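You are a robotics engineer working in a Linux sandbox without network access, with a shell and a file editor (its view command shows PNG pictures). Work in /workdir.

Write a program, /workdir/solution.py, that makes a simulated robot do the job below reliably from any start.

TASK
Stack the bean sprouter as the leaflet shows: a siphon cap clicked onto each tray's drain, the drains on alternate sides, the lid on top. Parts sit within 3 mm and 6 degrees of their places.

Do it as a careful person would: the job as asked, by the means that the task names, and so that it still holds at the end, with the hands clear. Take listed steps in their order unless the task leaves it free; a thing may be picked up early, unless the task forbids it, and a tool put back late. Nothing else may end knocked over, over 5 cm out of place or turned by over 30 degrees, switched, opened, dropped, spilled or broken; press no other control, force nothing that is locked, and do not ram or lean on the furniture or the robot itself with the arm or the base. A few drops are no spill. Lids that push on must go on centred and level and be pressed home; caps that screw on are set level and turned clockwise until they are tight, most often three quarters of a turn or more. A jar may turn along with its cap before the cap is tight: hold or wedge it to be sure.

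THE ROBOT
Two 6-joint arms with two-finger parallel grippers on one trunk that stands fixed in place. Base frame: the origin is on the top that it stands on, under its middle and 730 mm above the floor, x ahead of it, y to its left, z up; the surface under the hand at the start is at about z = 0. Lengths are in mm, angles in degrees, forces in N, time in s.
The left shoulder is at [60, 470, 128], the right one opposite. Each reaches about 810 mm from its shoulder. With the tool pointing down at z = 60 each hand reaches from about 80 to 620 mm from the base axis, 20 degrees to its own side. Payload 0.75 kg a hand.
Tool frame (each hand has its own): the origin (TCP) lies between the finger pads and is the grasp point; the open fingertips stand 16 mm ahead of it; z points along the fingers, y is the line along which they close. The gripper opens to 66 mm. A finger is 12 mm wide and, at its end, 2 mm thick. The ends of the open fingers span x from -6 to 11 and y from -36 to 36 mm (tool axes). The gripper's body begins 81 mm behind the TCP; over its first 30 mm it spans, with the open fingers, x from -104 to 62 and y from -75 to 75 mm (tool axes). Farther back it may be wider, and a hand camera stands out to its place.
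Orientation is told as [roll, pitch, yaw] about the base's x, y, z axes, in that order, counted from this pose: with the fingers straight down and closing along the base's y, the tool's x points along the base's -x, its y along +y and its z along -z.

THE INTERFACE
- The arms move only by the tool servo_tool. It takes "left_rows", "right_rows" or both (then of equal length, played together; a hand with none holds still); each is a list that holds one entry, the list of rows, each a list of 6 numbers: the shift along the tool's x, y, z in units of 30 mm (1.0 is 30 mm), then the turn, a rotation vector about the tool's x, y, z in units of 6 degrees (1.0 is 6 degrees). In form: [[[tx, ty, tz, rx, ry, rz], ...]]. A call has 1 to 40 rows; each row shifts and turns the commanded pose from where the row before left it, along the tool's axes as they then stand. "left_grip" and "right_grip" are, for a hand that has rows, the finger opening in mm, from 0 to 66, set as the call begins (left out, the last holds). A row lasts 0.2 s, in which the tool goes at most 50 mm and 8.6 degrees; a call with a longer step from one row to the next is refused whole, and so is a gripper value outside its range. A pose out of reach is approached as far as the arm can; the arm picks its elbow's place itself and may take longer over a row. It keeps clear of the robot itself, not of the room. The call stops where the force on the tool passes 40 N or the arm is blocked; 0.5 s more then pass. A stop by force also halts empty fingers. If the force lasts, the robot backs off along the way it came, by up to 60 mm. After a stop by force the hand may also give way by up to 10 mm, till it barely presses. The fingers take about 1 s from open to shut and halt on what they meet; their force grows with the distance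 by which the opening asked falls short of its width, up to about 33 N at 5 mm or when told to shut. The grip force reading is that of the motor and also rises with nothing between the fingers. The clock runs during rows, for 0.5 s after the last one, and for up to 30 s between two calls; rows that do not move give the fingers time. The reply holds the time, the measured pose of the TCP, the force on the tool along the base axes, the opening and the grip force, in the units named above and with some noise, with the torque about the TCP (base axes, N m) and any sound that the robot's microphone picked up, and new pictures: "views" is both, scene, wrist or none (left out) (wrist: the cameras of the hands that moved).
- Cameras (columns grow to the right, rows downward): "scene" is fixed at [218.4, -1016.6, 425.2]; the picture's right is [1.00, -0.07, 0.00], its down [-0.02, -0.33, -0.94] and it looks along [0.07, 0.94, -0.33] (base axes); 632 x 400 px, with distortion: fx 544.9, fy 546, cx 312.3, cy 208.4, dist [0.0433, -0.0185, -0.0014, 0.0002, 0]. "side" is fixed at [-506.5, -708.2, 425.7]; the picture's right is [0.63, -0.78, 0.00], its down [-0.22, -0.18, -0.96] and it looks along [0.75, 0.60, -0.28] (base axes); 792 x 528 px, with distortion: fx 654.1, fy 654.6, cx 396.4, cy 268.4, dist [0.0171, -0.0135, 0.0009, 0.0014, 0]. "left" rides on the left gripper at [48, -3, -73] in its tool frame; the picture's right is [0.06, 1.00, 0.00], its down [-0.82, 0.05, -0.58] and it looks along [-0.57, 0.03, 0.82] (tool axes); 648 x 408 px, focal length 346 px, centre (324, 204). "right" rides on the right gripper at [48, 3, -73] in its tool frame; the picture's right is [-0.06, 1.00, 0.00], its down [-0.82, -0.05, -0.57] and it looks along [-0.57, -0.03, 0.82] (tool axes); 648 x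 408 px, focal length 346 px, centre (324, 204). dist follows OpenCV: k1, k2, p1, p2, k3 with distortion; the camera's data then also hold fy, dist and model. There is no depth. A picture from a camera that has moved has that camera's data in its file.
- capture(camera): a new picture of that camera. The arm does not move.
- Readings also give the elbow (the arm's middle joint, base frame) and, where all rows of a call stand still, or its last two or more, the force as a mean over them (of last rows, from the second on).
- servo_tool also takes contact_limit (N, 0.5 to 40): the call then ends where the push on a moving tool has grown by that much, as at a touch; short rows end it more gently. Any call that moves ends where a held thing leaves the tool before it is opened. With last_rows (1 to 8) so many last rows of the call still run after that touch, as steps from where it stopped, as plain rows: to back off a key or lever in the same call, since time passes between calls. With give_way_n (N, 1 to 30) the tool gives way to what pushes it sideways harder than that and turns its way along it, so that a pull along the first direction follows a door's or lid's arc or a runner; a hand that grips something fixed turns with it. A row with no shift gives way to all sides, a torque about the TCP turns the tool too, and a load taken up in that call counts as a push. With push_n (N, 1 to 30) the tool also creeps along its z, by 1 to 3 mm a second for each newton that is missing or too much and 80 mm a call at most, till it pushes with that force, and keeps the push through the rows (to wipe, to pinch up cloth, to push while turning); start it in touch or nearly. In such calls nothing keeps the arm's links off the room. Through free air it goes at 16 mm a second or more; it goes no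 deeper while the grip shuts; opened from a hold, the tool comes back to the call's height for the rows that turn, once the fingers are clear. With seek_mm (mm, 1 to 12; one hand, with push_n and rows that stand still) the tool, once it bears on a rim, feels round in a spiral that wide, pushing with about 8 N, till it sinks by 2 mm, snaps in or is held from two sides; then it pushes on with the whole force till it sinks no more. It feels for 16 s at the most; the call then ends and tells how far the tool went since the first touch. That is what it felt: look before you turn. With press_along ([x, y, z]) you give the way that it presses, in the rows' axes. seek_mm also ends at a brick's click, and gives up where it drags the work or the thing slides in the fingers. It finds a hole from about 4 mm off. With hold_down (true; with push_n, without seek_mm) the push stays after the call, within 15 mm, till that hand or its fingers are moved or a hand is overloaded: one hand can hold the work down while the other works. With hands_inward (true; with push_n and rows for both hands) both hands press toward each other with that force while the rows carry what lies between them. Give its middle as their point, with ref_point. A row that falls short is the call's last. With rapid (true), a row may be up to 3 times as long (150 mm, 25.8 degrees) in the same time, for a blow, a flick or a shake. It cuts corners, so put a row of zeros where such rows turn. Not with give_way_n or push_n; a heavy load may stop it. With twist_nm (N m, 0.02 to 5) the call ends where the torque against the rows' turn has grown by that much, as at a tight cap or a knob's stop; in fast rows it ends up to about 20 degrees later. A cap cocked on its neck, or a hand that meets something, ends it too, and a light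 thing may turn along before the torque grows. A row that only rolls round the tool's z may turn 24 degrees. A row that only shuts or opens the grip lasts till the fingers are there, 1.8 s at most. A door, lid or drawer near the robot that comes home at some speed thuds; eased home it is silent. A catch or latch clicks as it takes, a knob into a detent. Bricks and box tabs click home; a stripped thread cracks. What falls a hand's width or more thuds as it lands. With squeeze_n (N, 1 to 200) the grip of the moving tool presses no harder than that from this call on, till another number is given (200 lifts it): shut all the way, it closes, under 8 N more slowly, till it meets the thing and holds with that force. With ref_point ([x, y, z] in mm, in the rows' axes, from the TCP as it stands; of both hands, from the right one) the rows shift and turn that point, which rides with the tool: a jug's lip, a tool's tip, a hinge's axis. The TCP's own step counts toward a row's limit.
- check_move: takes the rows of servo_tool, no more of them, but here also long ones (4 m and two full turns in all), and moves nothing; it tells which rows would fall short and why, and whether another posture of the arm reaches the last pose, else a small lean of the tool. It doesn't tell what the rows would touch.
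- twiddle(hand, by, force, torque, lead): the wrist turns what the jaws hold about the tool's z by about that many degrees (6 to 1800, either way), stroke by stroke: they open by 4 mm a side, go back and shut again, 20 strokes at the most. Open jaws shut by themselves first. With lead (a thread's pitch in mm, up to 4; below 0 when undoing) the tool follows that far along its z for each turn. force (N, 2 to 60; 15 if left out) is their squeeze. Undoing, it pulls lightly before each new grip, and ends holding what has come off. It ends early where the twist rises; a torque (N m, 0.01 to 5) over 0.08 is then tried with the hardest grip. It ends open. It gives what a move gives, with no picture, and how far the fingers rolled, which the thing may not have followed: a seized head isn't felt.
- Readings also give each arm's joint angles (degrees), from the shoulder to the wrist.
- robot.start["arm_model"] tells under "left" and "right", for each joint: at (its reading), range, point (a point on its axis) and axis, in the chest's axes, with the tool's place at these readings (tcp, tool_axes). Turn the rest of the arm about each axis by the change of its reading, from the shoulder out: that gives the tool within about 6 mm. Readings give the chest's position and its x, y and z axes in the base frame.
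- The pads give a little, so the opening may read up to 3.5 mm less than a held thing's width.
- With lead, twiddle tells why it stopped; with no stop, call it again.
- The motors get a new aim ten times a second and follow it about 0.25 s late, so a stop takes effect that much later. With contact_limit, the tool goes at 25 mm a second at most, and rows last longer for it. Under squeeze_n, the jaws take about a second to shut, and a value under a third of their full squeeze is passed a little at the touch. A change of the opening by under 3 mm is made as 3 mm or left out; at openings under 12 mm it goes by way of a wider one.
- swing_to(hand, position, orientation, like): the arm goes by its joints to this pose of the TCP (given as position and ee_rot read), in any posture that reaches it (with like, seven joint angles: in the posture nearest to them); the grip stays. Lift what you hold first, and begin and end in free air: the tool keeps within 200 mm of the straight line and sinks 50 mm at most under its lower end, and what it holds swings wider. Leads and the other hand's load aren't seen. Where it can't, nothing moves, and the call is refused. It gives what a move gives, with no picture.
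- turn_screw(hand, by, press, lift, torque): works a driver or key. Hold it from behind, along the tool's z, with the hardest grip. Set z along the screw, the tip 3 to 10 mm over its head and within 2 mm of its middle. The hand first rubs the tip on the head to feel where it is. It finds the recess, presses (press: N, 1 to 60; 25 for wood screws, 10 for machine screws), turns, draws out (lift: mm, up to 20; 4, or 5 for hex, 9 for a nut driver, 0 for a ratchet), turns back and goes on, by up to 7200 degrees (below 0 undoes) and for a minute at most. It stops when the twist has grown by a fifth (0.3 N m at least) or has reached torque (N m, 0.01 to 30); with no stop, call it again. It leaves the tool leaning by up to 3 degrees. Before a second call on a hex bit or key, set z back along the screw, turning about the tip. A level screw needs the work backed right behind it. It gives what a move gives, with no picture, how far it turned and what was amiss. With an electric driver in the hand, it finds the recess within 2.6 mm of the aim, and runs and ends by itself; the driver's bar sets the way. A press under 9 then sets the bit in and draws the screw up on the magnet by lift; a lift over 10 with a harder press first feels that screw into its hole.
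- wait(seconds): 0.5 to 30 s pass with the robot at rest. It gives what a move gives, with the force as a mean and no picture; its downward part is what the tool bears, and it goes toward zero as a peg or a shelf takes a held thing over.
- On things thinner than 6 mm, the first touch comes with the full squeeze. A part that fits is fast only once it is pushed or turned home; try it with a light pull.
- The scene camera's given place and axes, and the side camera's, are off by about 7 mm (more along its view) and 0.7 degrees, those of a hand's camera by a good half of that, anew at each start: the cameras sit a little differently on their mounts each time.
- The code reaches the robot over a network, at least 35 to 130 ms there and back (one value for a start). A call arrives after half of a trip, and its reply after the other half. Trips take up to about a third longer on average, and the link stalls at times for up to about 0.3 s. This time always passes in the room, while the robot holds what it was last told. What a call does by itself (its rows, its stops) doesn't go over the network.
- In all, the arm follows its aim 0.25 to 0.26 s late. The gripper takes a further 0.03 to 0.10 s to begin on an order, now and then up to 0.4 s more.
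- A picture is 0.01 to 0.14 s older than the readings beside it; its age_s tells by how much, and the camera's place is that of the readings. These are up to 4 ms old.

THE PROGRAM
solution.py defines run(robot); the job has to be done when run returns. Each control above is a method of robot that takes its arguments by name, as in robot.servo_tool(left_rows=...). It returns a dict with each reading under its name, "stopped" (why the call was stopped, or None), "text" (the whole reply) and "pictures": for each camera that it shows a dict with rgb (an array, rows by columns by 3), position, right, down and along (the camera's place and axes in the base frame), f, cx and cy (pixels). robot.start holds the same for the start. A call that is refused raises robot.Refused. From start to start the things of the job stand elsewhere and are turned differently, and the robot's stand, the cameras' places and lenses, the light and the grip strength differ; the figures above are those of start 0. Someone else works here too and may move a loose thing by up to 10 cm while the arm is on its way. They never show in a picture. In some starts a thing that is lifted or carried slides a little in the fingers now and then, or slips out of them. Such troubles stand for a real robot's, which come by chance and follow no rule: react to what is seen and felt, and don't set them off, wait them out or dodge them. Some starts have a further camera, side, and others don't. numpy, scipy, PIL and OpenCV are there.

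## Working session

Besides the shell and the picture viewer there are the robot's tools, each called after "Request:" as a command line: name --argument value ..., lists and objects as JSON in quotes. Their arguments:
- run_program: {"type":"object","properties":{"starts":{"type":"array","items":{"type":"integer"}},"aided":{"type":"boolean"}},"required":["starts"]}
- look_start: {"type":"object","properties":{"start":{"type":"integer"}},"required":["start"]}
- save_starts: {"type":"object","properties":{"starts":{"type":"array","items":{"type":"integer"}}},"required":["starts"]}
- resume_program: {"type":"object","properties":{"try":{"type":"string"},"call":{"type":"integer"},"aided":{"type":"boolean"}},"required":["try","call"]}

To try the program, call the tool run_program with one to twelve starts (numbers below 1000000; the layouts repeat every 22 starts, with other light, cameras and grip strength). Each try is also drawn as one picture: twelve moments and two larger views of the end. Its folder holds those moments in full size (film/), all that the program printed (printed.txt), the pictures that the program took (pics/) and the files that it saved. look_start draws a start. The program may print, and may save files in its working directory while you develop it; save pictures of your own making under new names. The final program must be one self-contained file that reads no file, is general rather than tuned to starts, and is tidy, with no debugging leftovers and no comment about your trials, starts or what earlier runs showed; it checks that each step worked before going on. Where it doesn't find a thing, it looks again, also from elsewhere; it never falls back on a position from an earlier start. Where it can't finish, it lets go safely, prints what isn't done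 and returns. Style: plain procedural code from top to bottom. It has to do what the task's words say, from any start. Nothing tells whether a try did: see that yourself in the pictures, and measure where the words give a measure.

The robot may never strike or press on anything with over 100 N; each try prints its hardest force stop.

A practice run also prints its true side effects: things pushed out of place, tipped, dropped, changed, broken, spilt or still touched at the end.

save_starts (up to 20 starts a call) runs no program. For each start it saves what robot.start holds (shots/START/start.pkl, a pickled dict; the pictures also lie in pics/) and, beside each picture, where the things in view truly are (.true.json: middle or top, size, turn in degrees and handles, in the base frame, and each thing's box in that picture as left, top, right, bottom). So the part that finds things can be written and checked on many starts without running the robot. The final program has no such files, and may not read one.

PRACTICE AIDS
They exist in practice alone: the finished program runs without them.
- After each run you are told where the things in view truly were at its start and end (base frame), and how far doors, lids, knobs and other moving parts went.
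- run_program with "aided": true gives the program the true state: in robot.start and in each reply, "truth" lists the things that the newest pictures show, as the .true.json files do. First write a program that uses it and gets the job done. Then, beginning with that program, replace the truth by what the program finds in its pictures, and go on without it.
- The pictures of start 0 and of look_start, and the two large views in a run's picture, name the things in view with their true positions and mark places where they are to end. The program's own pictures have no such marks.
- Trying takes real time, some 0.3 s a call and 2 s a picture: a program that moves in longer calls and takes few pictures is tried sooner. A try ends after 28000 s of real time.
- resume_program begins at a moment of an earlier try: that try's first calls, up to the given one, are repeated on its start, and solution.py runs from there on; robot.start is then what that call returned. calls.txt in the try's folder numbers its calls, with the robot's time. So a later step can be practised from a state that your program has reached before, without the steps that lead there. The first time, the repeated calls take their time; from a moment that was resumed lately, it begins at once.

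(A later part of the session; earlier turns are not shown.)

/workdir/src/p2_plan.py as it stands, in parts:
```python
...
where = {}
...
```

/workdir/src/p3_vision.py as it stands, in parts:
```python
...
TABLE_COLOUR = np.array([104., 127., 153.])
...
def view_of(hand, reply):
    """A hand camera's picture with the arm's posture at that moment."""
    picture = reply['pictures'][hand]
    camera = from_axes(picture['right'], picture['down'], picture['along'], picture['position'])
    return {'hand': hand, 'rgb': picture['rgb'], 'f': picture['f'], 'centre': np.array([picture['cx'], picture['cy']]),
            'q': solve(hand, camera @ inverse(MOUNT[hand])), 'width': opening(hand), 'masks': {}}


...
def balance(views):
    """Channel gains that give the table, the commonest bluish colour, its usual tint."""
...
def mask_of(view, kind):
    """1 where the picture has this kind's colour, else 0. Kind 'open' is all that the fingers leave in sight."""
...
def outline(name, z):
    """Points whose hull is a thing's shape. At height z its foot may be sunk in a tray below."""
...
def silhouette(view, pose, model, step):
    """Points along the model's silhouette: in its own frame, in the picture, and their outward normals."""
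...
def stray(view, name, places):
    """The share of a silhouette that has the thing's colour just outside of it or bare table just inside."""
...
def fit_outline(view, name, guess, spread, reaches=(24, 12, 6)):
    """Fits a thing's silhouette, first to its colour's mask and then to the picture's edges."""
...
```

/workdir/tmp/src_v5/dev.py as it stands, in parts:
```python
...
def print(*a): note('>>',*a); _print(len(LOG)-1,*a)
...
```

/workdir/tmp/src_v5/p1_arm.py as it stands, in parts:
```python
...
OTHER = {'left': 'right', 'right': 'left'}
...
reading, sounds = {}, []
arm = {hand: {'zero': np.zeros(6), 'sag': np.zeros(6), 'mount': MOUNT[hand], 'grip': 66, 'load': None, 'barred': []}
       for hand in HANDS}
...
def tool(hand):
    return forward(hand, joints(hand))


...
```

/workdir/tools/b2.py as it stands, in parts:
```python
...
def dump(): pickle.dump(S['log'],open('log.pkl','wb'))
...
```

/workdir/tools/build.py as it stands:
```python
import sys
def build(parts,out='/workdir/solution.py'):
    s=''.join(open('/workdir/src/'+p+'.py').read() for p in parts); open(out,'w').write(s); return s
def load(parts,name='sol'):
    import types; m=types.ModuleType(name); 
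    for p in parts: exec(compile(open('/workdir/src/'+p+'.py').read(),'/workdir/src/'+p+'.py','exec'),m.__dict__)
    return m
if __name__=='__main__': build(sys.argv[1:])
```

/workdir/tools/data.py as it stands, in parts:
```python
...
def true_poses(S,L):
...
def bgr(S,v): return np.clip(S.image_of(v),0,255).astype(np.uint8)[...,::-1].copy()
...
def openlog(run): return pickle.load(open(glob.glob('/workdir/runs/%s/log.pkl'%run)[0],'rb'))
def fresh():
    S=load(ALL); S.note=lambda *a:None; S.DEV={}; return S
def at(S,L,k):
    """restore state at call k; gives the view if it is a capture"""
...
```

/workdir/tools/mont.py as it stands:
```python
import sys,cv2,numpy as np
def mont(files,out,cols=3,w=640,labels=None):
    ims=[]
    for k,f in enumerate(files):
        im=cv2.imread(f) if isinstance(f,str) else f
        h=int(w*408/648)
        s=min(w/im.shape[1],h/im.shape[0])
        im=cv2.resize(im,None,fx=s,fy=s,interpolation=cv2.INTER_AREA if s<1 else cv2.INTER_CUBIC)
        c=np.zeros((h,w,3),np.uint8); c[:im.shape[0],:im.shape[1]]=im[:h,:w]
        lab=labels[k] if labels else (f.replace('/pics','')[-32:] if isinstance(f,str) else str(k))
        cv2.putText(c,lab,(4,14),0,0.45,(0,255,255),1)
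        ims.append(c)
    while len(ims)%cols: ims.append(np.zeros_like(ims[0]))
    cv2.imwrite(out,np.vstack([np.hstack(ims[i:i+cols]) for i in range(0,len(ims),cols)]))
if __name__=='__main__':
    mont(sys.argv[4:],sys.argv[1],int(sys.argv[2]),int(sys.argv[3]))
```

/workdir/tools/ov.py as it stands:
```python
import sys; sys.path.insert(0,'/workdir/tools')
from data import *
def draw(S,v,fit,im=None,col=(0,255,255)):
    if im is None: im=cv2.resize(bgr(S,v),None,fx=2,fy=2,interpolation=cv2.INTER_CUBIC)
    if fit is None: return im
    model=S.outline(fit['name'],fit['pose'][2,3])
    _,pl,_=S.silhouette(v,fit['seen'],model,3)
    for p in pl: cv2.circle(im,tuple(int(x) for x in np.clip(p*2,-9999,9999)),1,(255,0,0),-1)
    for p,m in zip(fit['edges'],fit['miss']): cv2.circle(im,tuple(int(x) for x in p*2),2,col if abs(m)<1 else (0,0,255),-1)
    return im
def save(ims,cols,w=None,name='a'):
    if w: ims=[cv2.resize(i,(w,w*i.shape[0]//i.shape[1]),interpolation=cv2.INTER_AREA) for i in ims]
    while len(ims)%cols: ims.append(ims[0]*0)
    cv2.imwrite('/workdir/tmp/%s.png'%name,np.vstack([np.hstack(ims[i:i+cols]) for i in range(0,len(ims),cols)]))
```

Request:
run_program --starts '[38,39,40,41,42,43,35,26]' --aided true

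```text
start 38: the program ran to its end; ended at 976 s after 451 calls; force stops 0; side effects: none; picture: runs/031_start38/film.png
truly, at the start (base frame, mm): sprouter drip dish middle [213.0, 13.0, 23.0], turned -175.0 degrees; green sprouting tray middle [240.0, 199.0, 23.0], turned 35.0 degrees; yellow sprouting tray middle [259.0, 445.0, 23.0], turned 162.0 degrees; orange sprouting tray middle [291.0, -153.0, 23.0], turned 17.0 degrees; vented sprouter lid middle [267.0, -408.0, 15.0], turned 107.0 degrees; siphon cap middle [174.0, -279.0, 9.0], turned 32.0 degrees; siphon cap middle [338.0, 50.0, 9.0], turned -114.0 degrees; siphon cap middle [387.0, -239.0, 9.0], turned 90.0 degrees; leaflet middle [546.0, 42.0, 133.0], turned -74.0 degrees; peg rack middle [307.0, -269.0, 9.0], turned -89.0 degrees
truly, at the end (base frame, mm): sprouter drip dish middle [212.0, 11.0, 23.0], turned -175.0 degrees; green sprouting tray middle [212.0, 12.0, 62.0], turned 5.0 degrees; yellow sprouting tray middle [213.0, 13.0, 102.0], turned -175.0 degrees; orange sprouting tray middle [213.0, 12.0, 142.0], turned 5.0 degrees; vented sprouter lid middle [213.0, 12.0, 174.0], turned -175.0 degrees; siphon cap middle [257.0, 16.0, 60.0], turned 94.0 degrees; siphon cap middle [168.0, 9.0, 100.0], turned 28.0 degrees; siphon cap middle [258.0, 16.0, 140.0], turned 144.0 degrees; red plug middle [245.0, -670.0, 8.0], turned -90.0 degrees; peg rack middle [306.0, -269.0, 9.0], turned -89.0 degrees; red plug middle [245.0, -750.0, 8.0], turned -90.0 degrees; red lead middle [124.0, -710.0, 3.0]
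187 Trying again: yellow is not where it was.
451 The sprouter is stacked.

start 39: the program ran to its end; ended at 1222 s after 550 calls; force stops 0; side effects: none; picture: runs/031_start39/film.png
truly, at the start (base frame, mm): sprouter drip dish middle [265.0, 11.0, 23.0], turned -110.0 degrees; green sprouting tray middle [68.0, 167.0, 23.0], turned -156.0 degrees; yellow sprouting tray middle [308.0, 383.0, 23.0], turned -54.0 degrees; orange sprouting tray middle [291.0, -157.0, 23.0], turned 2.0 degrees; vented sprouter lid middle [380.0, -427.0, 15.0], turned -59.0 degrees; siphon cap middle [244.0, -247.0, 9.0], turned 90.0 degrees; siphon cap middle [162.0, -271.0, 9.0], turned 97.0 degrees; siphon cap middle [412.0, -223.0, 9.0], turned -170.0 degrees; leaflet middle [539.0, 36.0, 133.0], turned -87.0 degrees; peg rack middle [274.0, -294.0, 9.0], turned -86.0 degrees
truly, at the end (base frame, mm): sprouter drip dish middle [268.0, 10.0, 23.0], turned -109.0 degrees; green sprouting tray middle [269.0, 11.0, 62.0], turned -109.0 degrees; yellow sprouting tray middle [269.0, 11.0, 102.0], turned 71.0 degrees; orange sprouting tray middle [269.0, 10.0, 142.0], turned -109.0 degrees; vented sprouter lid middle [270.0, 8.0, 174.0], turned 71.0 degrees; siphon cap middle [254.0, -33.0, 140.0], turned 34.0 degrees; siphon cap middle [284.0, 53.0, 100.0], turned 27.0 degrees; siphon cap middle [254.0, -32.0, 60.0], turned -11.0 degrees; peg rack middle [274.0, -294.0, 9.0], turned -86.0 degrees; red plug middle [245.0, -670.0, 8.0], turned -90.0 degrees; red plug middle [245.0, -750.0, 8.0], turned -90.0 degrees; red lead middle [124.0, -710.0, 3.0]
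91 Trying again: cap0 is not where it was.
295 Trying again: the orange is not seen in the hand.
320 Trying again: the orange is not seen in the hand.
346 Trying again: the orange is not seen in the hand.
550 The sprouter is stacked.

start 40: the program ran to its end; ended at 1033 s after 486 calls; force stops 0; side effects: none; picture: runs/031_start40/film.png
truly, at the start (base frame, mm): sprouter drip dish middle [271.0, 28.0, 23.0], turned 3.0 degrees; green sprouting tray middle [162.0, 197.0, 23.0], turned 155.0 degrees; yellow sprouting tray middle [277.0, 404.0, 23.0], turned -169.0 degrees; orange sprouting tray middle [305.0, -146.0, 23.0], turned -175.0 degrees; vented sprouter lid middle [335.0, -436.0, 15.0], turned -95.0 degrees; siphon cap middle [89.0, -258.0, 9.0], turned -10.0 degrees; siphon cap middle [211.0, -327.0, 9.0], turned -63.0 degrees; siphon cap middle [149.0, -77.0, 9.0], turned -13.0 degrees; leaflet middle [553.0, 12.0, 133.0], turned -92.0 degrees; peg rack middle [208.0, -281.0, 9.0], turned -81.0 degrees
truly, at the end (base frame, mm): sprouter drip dish middle [270.0, 27.0, 23.0], turned 4.0 degrees; green sprouting tray middle [269.0, 27.0, 62.0], turned -176.0 degrees; yellow sprouting tray middle [269.0, 28.0, 102.0], turned 4.0 degrees; orange sprouting tray middle [269.0, 27.0, 142.0], turned -176.0 degrees; vented sprouter lid middle [269.0, 27.0, 174.0], turned 4.0 degrees; siphon cap middle [314.0, 31.0, 100.0], turned 164.0 degrees; siphon cap middle [224.0, 23.0, 140.0], turned 25.0 degrees; siphon cap middle [224.0, 24.0, 60.0], turned -103.0 degrees; peg rack middle [208.0, -281.0, 9.0], turned -81.0 degrees; red plug middle [245.0, -670.0, 8.0], turned -90.0 degrees; red plug middle [245.0, -750.0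, 8.0], turned -90.0 degrees; red lead middle [124.0, -710.0, 3.0]
411 Trying again: the right arm was stopped: stopped in row 9 (right hand): the held thing left the tool; the commanded pose is now the measured one.
486 The sprouter is stacked.

start 41: the program ran to its end; ended at 190 s after 88 calls; force stops 0; side effects: none; picture: runs/031_start41/film.png
truly, at the start (base frame, mm): sprouter drip dish middle [287.0, 12.0, 23.0], turned 172.0 degrees; green sprouting tray middle [160.0, 155.0, 23.0], turned -3.0 degrees; yellow sprouting tray middle [273.0, 377.0, 23.0], turned -136.0 degrees; orange sprouting tray middle [229.0, -142.0, 23.0], turned -5.0 degrees; vented sprouter lid middle [311.0, -378.0, 15.0], turned 174.0 degrees; siphon cap middle [364.0, -83.0, 9.0], turned 14.0 degrees; siphon cap middle [417.0, -254.0, 9.0], turned 30.0 degrees; siphon cap middle [252.0, -209.0, 9.0], turned -101.0 degrees; leaflet middle [519.0, 57.0, 133.0], turned -88.0 degrees; peg rack middle [252.0, -268.0, 9.0], turned -82.0 degrees
truly, at the end (base frame, mm): sprouter drip dish middle [287.0, 12.0, 23.0], turned 172.0 degrees; green sprouting tray middle [160.0, 155.0, 23.0], turned -3.0 degrees; yellow sprouting tray middle [273.0, 377.0, 23.0], turned -136.0 degrees; orange sprouting tray middle [229.0, -142.0, 23.0], turned -5.0 degrees; vented sprouter lid middle [311.0, -378.0, 15.0], turned 174.0 degrees; siphon cap middle [364.0, -83.0, 9.0], turned 14.0 degrees; siphon cap middle [417.0, -254.0, 9.0], turned 30.0 degrees; siphon cap middle [252.0, -209.0, 9.0], turned -101.0 degrees; peg rack middle [252.0, -268.0, 9.0], turned -82.0 degrees; red plug middle [245.0, -670.0, 8.0], turned -90.0 degrees; red lead middle [124.0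, -710.0, 3.0]
88 Giving up: not found: yellow. Not done: find the parts; stack the green tray; click a cap into the green tray; stack the yellow tray; click a cap into the yellow tray; stack the orange tray; click a cap into the orange tray; put the lid on; clear the hands.

start 42: the program ran to its end; ended at 911 s after 460 calls; force stops 0; side effects: none; picture: runs/031_start42/film.png
truly, at the start (base frame, mm): sprouter drip dish middle [180.0, -5.0, 23.0], turned 176.0 degrees; green sprouting tray middle [197.0, 257.0, 23.0], turned -173.0 degrees; yellow sprouting tray middle [384.0, 436.0, 23.0], turned -68.0 degrees; orange sprouting tray middle [278.0, -145.0, 23.0], turned -6.0 degrees; vented sprouter lid middle [260.0, -451.0, 15.0], turned -97.0 degrees; siphon cap middle [424.0, -228.0, 9.0], turned 131.0 degrees; siphon cap middle [398.0, -309.0, 9.0], turned 179.0 degrees; siphon cap middle [316.0, -316.0, 9.0], turned -27.0 degrees; leaflet middle [529.0, 91.0, 133.0], turned -74.0 degrees; peg rack middle [278.0, -278.0, 9.0], turned -90.0 degrees
truly, at the end (base frame, mm): sprouter drip dish middle [184.0, -6.0, 23.0], turned 177.0 degrees; green sprouting tray middle [183.0, -6.0, 62.0], turned -3.0 degrees; yellow sprouting tray middle [183.0, -6.0, 102.0], turned 176.0 degrees; orange sprouting tray middle [184.0, -5.0, 142.0], turned -4.0 degrees; vented sprouter lid middle [183.0, -5.0, 174.0], turned -4.0 degrees; siphon cap middle [228.0, -9.0, 60.0], turned 123.0 degrees; siphon cap middle [138.0, -3.0, 100.0], turned -18.0 degrees; siphon cap middle [228.0, -9.0, 140.0], turned -101.0 degrees; peg rack middle [278.0, -278.0, 9.0], turned -90.0 degrees; red plug middle [245.0, -670.0, 8.0], turned -90.0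 degrees; red plug middle [245.0, -750.0, 8.0], turned -90.0 degrees; red lead middle [124.0, -710.0, 3.0]
460 The sprouter is stacked.

start 43: the program ran to its end; ended at 1110 s after 493 calls; force stops 0; side effects: none; picture: runs/031_start43/film.png
truly, at the start (base frame, mm): sprouter drip dish middle [172.0, 25.0, 23.0], turned -121.0 degrees; green sprouting tray middle [287.0, 255.0, 23.0], turned 19.0 degrees; yellow sprouting tray middle [352.0, 440.0, 23.0], turned 144.0 degrees; orange sprouting tray middle [256.0, -152.0, 23.0], turned 171.0 degrees; vented sprouter lid middle [256.0, -456.0, 15.0], turned 69.0 degrees; siphon cap middle [424.0, -268.0, 9.0], turned -164.0 degrees; siphon cap middle [158.0, -296.0, 9.0], turned -103.0 degrees; siphon cap middle [131.0, -219.0, 9.0], turned -25.0 degrees; peg rack middle [278.0, -278.0, 9.0], turned -90.0 degrees; leaflet middle [551.0, 12.0, 133.0], turned -94.0 degrees
truly, at the end (base frame, mm): sprouter drip dish middle [171.0, 22.0, 23.0], turned -122.0 degrees; green sprouting tray middle [172.0, 23.0, 62.0], turned -122.0 degrees; yellow sprouting tray middle [172.0, 23.0, 102.0], turned 58.0 degrees; orange sprouting tray middle [173.0, 23.0, 142.0], turned -122.0 degrees; vented sprouter lid middle [172.0, 23.0, 174.0], turned 58.0 degrees; siphon cap middle [148.0, -16.0, 60.0], turned -179.0 degrees; siphon cap middle [196.0, 61.0, 100.0], turned 16.0 degrees; siphon cap middle [148.0, -15.0, 140.0], turned -128.0 degrees; peg rack middle [278.0, -278.0, 9.0], turned -90.0 degrees; red plug middle [245.0, -670.0, 8.0], turned -90.0 degrees; red lead middle [124.0, -710.0, 3.0]
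293 Trying again: the orange is not seen in the hand.
318 Trying again: the orange is not seen in the hand.
343 Trying again: the orange is not seen in the hand.
493 The sprouter is stacked.

start 35: the program ran to its end; ended at 402 s after 119 calls; force stops 0; side effects: none; picture: runs/031_start35/film.png
truly, at the start (base frame, mm): sprouter drip dish middle [283.0, -2.0, 23.0], turned -1.0 degrees; green sprouting tray middle [160.0, 188.0, 23.0], turned -102.0 degrees; yellow sprouting tray middle [317.0, 458.0, 23.0], turned 89.0 degrees; orange sprouting tray middle [274.0, -152.0, 23.0], turned -1.0 degrees; vented sprouter lid middle [427.0, -296.0, 15.0], turned -88.0 degrees; siphon cap middle [168.0, -134.0, 9.0], turned 99.0 degrees; siphon cap middle [167.0, -357.0, 9.0], turned -158.0 degrees; siphon cap middle [387.0, -6.0, 9.0], turned -172.0 degrees; leaflet middle [525.0, 107.0, 133.0], turned -87.0 degrees; peg rack middle [278.0, -278.0, 9.0], turned -90.0 degrees
truly, at the end (base frame, mm): sprouter drip dish middle [283.0, -2.0, 23.0], turned -1.0 degrees; green sprouting tray middle [160.0, 188.0, 23.0], turned -102.0 degrees; yellow sprouting tray middle [317.0, 458.0, 23.0], turned 89.0 degrees; orange sprouting tray middle [274.0, -152.0, 23.0], turned -1.0 degrees; vented sprouter lid middle [427.0, -296.0, 15.0], turned -88.0 degrees; siphon cap middle [168.0, -134.0, 9.0], turned 99.0 degrees; siphon cap middle [167.0, -357.0, 9.0], turned -158.0 degrees; siphon cap middle [387.0, -6.0, 9.0], turned -172.0 degrees; peg rack middle [278.0, -278.0, 9.0], turned -90.0 degrees; red plug middle [245.0, -670.0, 8.0], turned -90.0 degrees; red plug middle [245.0, -750.0, 8.0], turned -90.0 degrees; red lead middle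 [124.0, -710.0, 3.0]
48 Trying again: cap1 is not where it was.
58 Trying again: cap1 is not where it was.
68 Trying again: cap1 is not where it was.
78 Trying again: cap1 is not where it was.
88 Trying again: cap1 is not where it was.
98 Trying again: cap1 is not where it was.
108 Trying again: cap1 is not where it was.
118 Trying again: cap1 is not where it was.
119 Giving up: it went wrong 8 times. Not done: stack the green tray; click a cap into the green tray; stack the yellow tray; click a cap into the yellow tray; stack the orange tray; click a cap into the orange tray; put the lid on; clear the hands.

start 26: the program ran to its end; ended at 895 s after 427 calls; force stops 0; side effects: none; picture: runs/031_start26/film.png
truly, at the start (base frame, mm): sprouter drip dish middle [250.0, 29.0, 23.0], turned -26.0 degrees; green sprouting tray middle [194.0, 204.0, 23.0], turned 7.0 degrees; yellow sprouting tray middle [267.0, 413.0, 23.0], turned 31.0 degrees; orange sprouting tray middle [231.0, -148.0, 23.0], turned 88.0 degrees; vented sprouter lid middle [382.0, -409.0, 15.0], turned 125.0 degrees; siphon cap middle [332.0, -126.0, 9.0], turned 145.0 degrees; siphon cap middle [148.0, -150.0, 9.0], turned -126.0 degrees; siphon cap middle [135.0, -87.0, 9.0], turned 15.0 degrees; leaflet middle [533.0, 106.0, 133.0], turned -79.0 degrees; peg rack middle [278.0, -278.0, 9.0], turned -90.0 degrees
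truly, at the end (base frame, mm): sprouter drip dish middle [251.0, 28.0, 23.0], turned -26.0 degrees; green sprouting tray middle [252.0, 28.0, 62.0], turned -26.0 degrees; yellow sprouting tray middle [253.0, 28.0, 102.0], turned 154.0 degrees; orange sprouting tray middle [253.0, 27.0, 142.0], turned -26.0 degrees; vented sprouter lid middle [252.0, 28.0, 174.0], turned 154.0 degrees; siphon cap middle [212.0, 48.0, 100.0], turned 137.0 degrees; siphon cap middle [293.0, 8.0, 140.0], turned 158.0 degrees; peg rack middle [278.0, -278.0, 9.0], turned -90.0 degrees; red plug middle [245.0, -670.0, 8.0], turned -90.0 degrees; red plug middle [245.0, -750.0, 8.0], turned -90.0 degrees; red lead middle [124.0, -710.0, 3.0]
427 The sprouter is stacked.
```

```bash
cd /workdir && export OMP_NUM_THREADS=1 && cat > tmp/t3.py <<'EOF'
import sys; sys.path.insert(0,'/workdir/tools')
from ov import *
S=fresh(); ims=[]
def tint(v,kind):
    im=bgr(S,v); cs,_=cv2.findContours(S.mask_of(v,kind).astype(np.uint8),cv2.RETR_LIST,1); cv2.drawContours(im,cs,-1,(255,0,255),1); return im
for run,ks in (('031_start39',(295,)),('031_start43',(293,))):
  L=openlog(run)
  for k in ks:
    v=at(S,L,k); h=S.OTHER[v['hand']]; g=S.tool(h)@S.arm[h]['held']; st=S.stray; S.stray=lambda *a:0
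    fit=S.fit_outline(v,'orange',g,(6,6,6,3,3,3),(40,24,12,6)); S.stray=st
    _,pl,_=S.silhouette(v,fit['seen'],S.outline('orange',g[2,3]),3); print(run,k,fit['match'],S.stray(v,'orange',pl))
    ims.append(tint(v,'orange'))
L=openlog('031_start41')
K=[k for k,e in enumerate(L) if e['name']=='capture']; print(K)
at(S,L,88)
for k in K[:2]:
    S.reading.update(L[k-1]['r']); v=S.view_of('left',L[k]['r']); ims.append(tint(v,'yellow'))
L=openlog('031_start35')
for k in (48,58):
    v=at(S,L,k); ims.append(tint(v,'cap')); print(S.where['cap1'][:3,3],S.where['cap1'][:3,2])
save(ims,2,900)
EOF
python3 tmp/t3.py; head -20 runs/031_start35/notes.txt
```

```text
031_start39 295 0.6745562130177515 0.13170092
031_start43 293 0.5064102564102564 0.22250834
[4, 6, 8, 10, 12, 14, 16, 18, 20, 22, 25, 27, 29, 31, 33, 35, 37, 39, 41, 43, 45, 48, 50, 52, 54, 56, 58, 60, 62, 64, 66, 69, 71, 73, 75, 77, 79, 81, 83, 85, 87]
[391.43  -7.74   8.82] [-0.99 -0.14  0.  ]
[390.52  -9.4    7.93] [-0.99 -0.11  0.  ]
0 == find the parts
46 == stack the green tray
48 >> Trying again: cap1 is not where it was.
58 >> Trying again: cap1 is not where it was.
68 >> Trying again: cap1 is not where it was.
78 >> Trying again: cap1 is not where it was.
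88 >> Trying again: cap1 is not where it was.
98 >> Trying again: cap1 is not where it was.
108 >> Trying again: cap1 is not where it was.
118 >> Trying again: cap1 is not where it was.
119 >> Giving up: it went wrong 8 times. Not done: stack the green tray; click a cap into the green tray; stack the yellow tray; click a cap into the yellow tray; stack the orange tray; click a cap into the orange tray; put the lid on; clear the hands.
```

View /workdir/tmp/a.png

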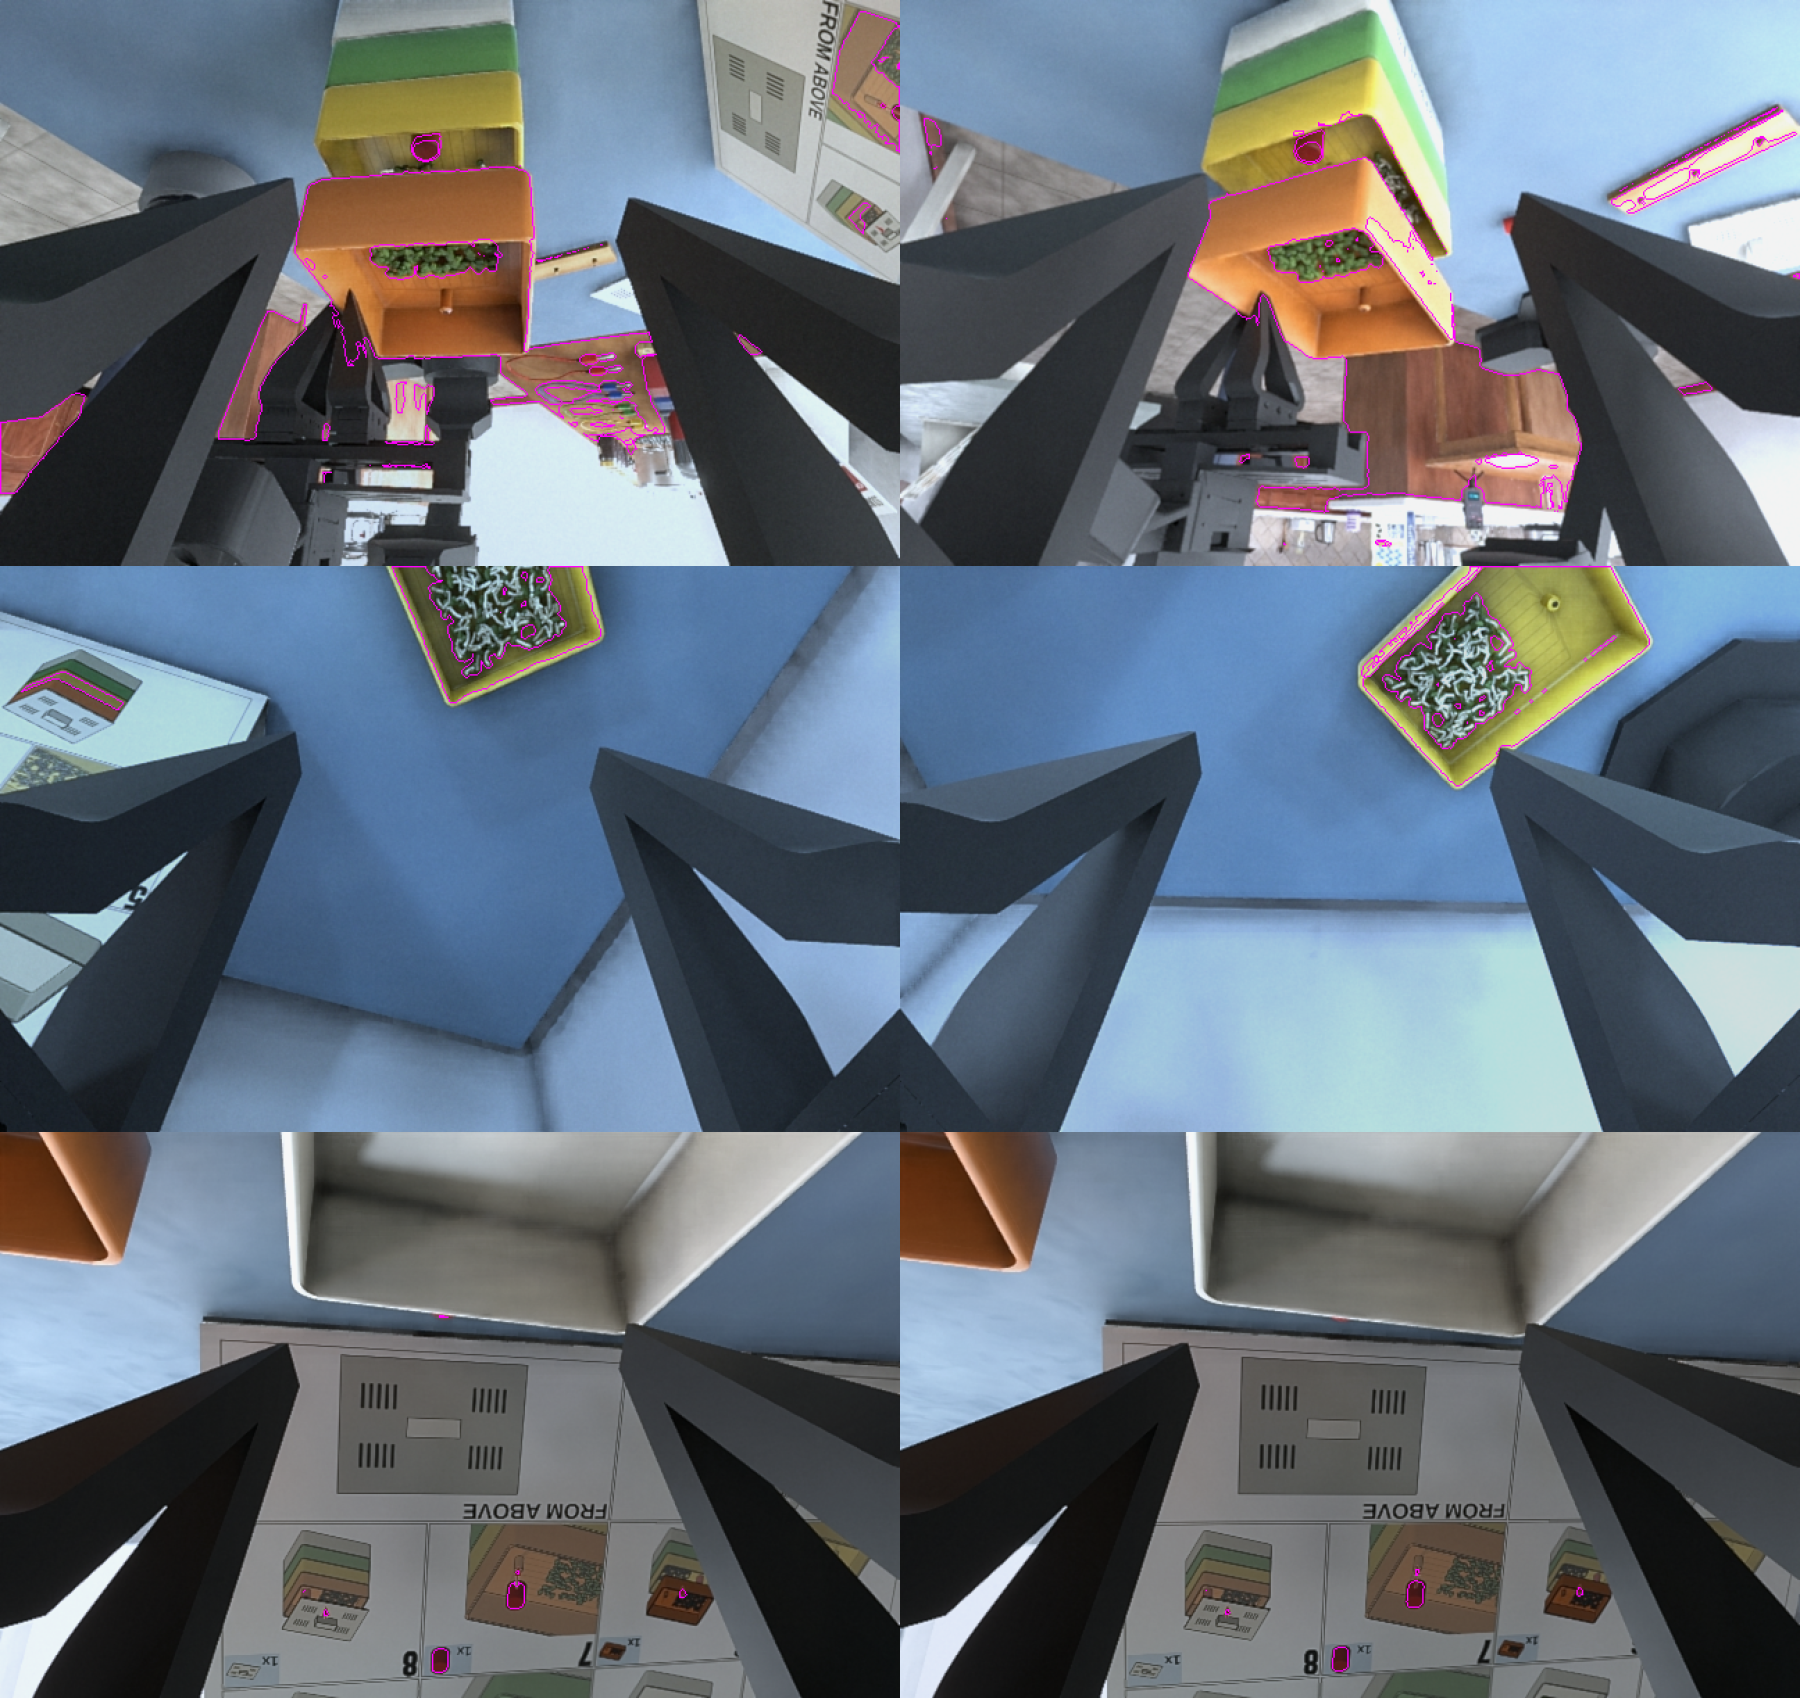

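```bash
cd /workdir && export OMP_NUM_THREADS=1 && cat > tools/ev_survey_cache.py <<'EOF'
import sys; sys.path.insert(0,'/workdir/tools')
from data import *
import os
# caches the survey pictures of each run under tmp/sv/
os.makedirs('/workdir/tmp/sv',exist_ok=True)
for pat in sys.argv[1:]:
    for d in sorted(glob.glob('/workdir/runs/'+pat)):
        run=os.path.basename(d)
        if os.path.exists('/workdir/tmp/sv/%s.pkl'%run): continue
        L=openlog(run); S=fresh(); V=[]
        for k,e in enumerate(L[:48]):
            if e['name']=='capture' and not e['where']:
                S.reading.update(L[k-1]['r']); V.append(S.view_of(e['args']['camera'],e['r']))
        pickle.dump((V,true_poses(S,L[:48])),open('/workdir/tmp/sv/%s.pkl'%run,'wb'))
EOF
python3 tools/ev_survey_cache.py '023_*' '027_*' '031_*'; cat > tmp/t3.py <<'EOF'
import sys; sys.path.insert(0,'/workdir/tools')
from ov import *
S=fresh(); ims=[]
V,_=pickle.load(open('/workdir/tmp/sv/031_start41.pkl','rb'))
for h in S.HANDS: print(h,S.balance([v for v in V if v['hand']==h]))
ims=[v['rgb'][...,::-1].copy() for v in V[:12]]
views=[v for v in V if v['hand']=='left']
colours = np.vstack([view['rgb'][::4, ::4].reshape(-1, 3) for view in views]).astype(np.float32)
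colours = colours[(colours.min(1) > 45) & (colours.max(1) < 245)]
tint = np.log(colours[:, [0, 2]] / colours[:, 1:2])
counts, reds, blues = np.histogram2d(*tint.T, bins=60, range=[[-.6, .3], [-.3, .6]])
H=cv2.applyColorMap((np.sqrt(counts/counts.max())*255).astype(np.uint8),cv2.COLORMAP_JET); ims[-1]=cv2.resize(H,(648,408),interpolation=0)
save(ims,4,470)
EOF
python3 tmp/t3.py
```

```text
left [0.87 1.   1.17]
right [0.88 1.   1.11]
```

View /workdir/tmp/a.png

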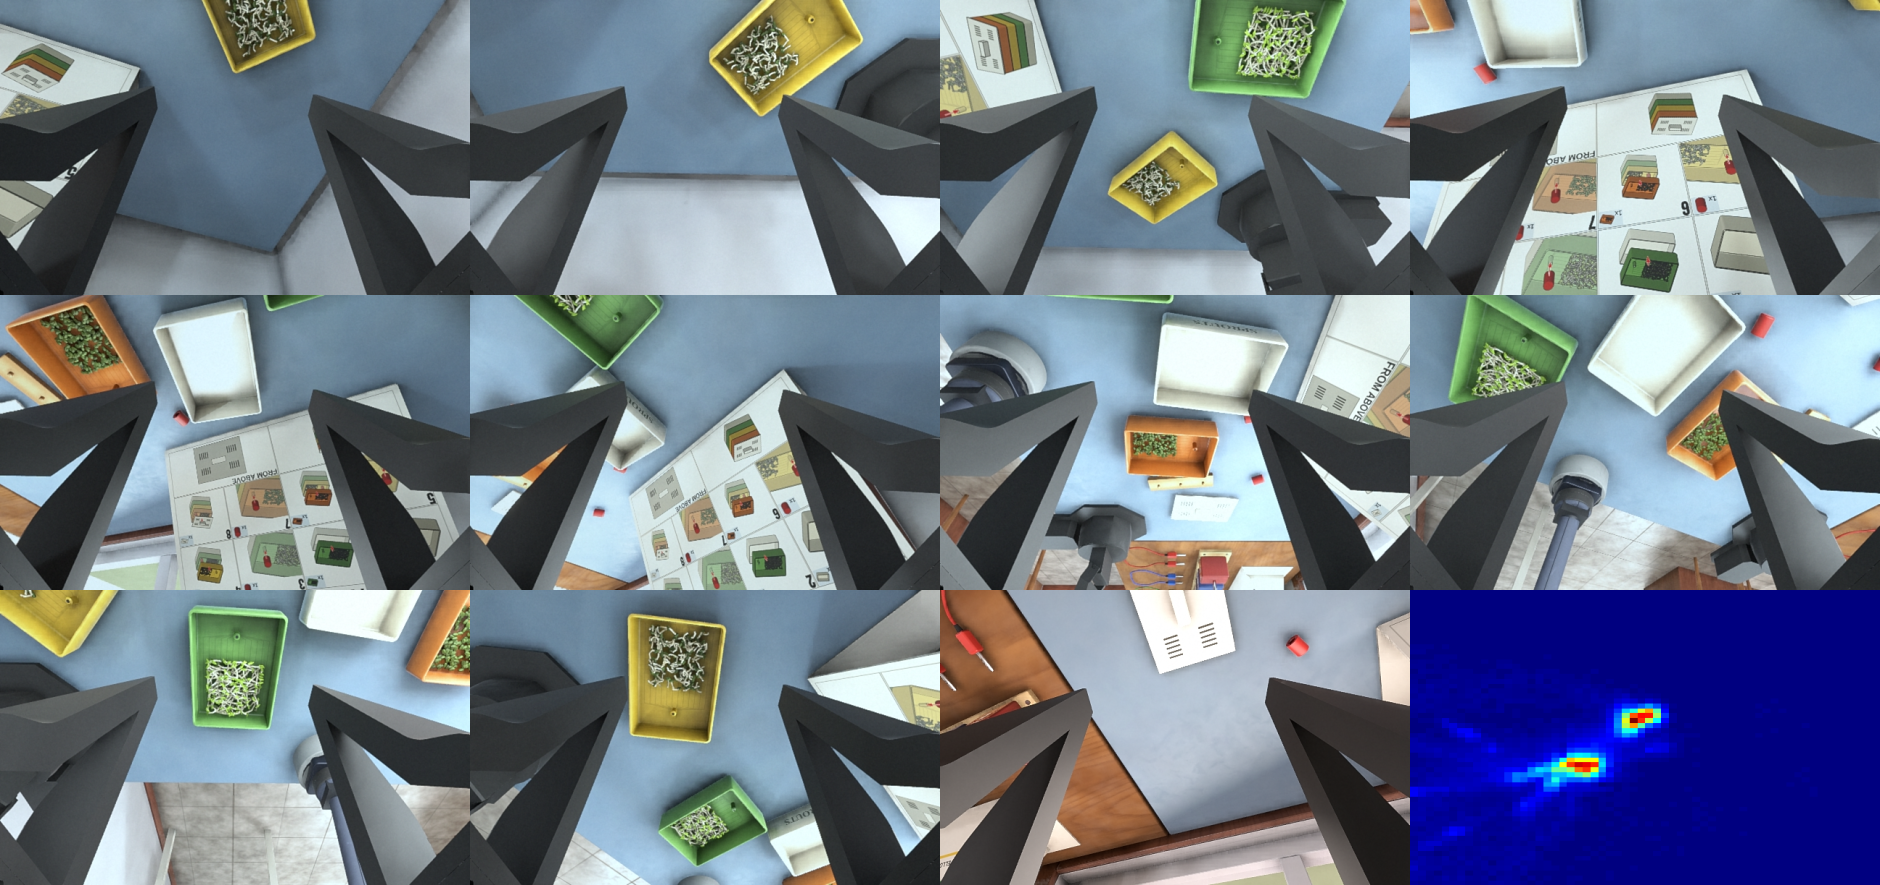

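```bash
cd /workdir && export OMP_NUM_THREADS=1 && cat > tmp/t3.py <<'EOF'
import sys; sys.path.insert(0,'/workdir/tools')
from ov import *
S=fresh()
def bal(views):
    colours = np.vstack([view['rgb'][:110:2, ::4].reshape(-1, 3) for view in views]).astype(np.float32)
    colours = colours[(colours.min(1) > 45) & (colours.max(1) < 245)]
    tint = np.log(colours[:, [0, 2]] / colours[:, 1:2])
    tint = tint[tint[:, 1] > tint[:, 0]]
    counts, reds, blues = np.histogram2d(*tint.T, bins=60, range=[[-.6, .3], [-.3, .6]])
    B=cv2.GaussianBlur(counts, (0, 0), 1.5)
    i, j = np.unravel_index(B.argmax(), counts.shape)
    red, blue = np.exp(np.median(tint[np.hypot(*(tint - [reds[i], blues[j]]).T) < .07], 0))
    I,J=np.mgrid[:60,:60]; second=B[np.hypot(I-i,J-j)>9].max()/B.max()
    return (S.TABLE_COLOUR / S.TABLE_COLOUR[1] / [red, 1, blue]).astype(np.float32),second
for f in sorted(glob.glob('/workdir/tmp/sv/*')):
    V,_=pickle.load(open(f,'rb')); row=f[16:-4]
    for h in S.HANDS:
        own=[v for v in V if v['hand']==h]; a=S.balance(own); b,s=bal(own); row+='  %s d%s %.2f'%(b[::2],(b-a)[::2],s)
    print(row)
EOF
python3 tmp/t3.py
```

```text
023_start10  [0.88 1.16] d[0. 0.] 0.00  [0.98 1.1 ] d[-0.  0.] 0.02
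023_start2  [1.01 1.09] d[0. 0.] 0.07  [0.93 1.16] d[-0.  0.] 0.00
023_start3  [0.94 1.11] d[0. 0.] 0.01  [1.   1.06] d[-0.  0.] 0.08
023_start4  [0.97 1.05] d[ 0. -0.] 0.05  [0.93 1.09] d[0. 0.] 0.01
023_start5  [0.88 1.11] d[0. 0.] 0.00  [0.91 1.15] d[-0.  0.] 0.00
023_start7  [1.01 1.06] d[0. 0.] 0.04  [1.02 1.04] d[0. 0.] 0.04
023_start8  [0.95 1.08] d[-0.  0.] 0.04  [0.93 1.09] d[-0.  0.] 0.01
023_start9  [0.89 1.09] d[0. 0.] 0.00  [1.   1.04] d[-0.  0.] 0.08
027_start0  [0.97 1.06] d[0. 0.] 0.05  [0.91 1.09] d[-0.  0.] 0.01
027_start1  [0.91 1.13] d[0. 0.] 0.00  [0.93 1.08] d[-0.  0.] 0.01
027_start11  [0.95 1.08] d[0. 0.] 0.04  [0.96 1.07] d[-0.  0.] 0.08
027_start12  [0.91 1.08] d[0. 0.] 0.01  [0.97 1.01] d[-0. -0.] 0.10
027_start13  [0.96 1.08] d[0. 0.] 0.04  [0.97 1.05] d[-0.  0.] 0.07
027_start14  [0.92 1.12] d[0.   0.01] 0.00  [0.9  1.12] d[-0.  0.] 0.00
027_start15  [0.96 1.08] d[0. 0.] 0.04  [0.94 1.11] d[-0.  0.] 0.01
027_start6  [0.95 1.06] d[0. 0.] 0.03  [0.96 1.11] d[-0.  0.] 0.05
031_start26  [0.94 1.06] d[0. 0.] 0.03  [0.9  1.08] d[0. 0.] 0.00
031_start35  [0.93 1.07] d[0. 0.] 0.02  [0.97 1.07] d[0. 0.] 0.03
031_start38  [0.91 1.11] d[0. 0.] 0.01  [0.93 1.08] d[-0.  0.] 0.01
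031_start39  [0.95 1.08] d[-0.  0.] 0.03  [0.9  1.11] d[-0.  0.] 0.00
031_start40  [0.94 1.12] d[0. 0.] 0.01  [0.94 1.09] d[-0.  0.] 0.01
031_start41  [1.01 1.05] d[ 0.14 -0.12] 0.12  [0.88 1.11] d[-0.  0.] 0.00
031_start42  [0.95 1.07] d[0. 0.] 0.04  [0.92 1.09] d[-0. -0.] 0.01
031_start43  [0.96 1.09] d[0. 0.] 0.04  [0.92 1.09] d[-0.  0.] 0.00
```

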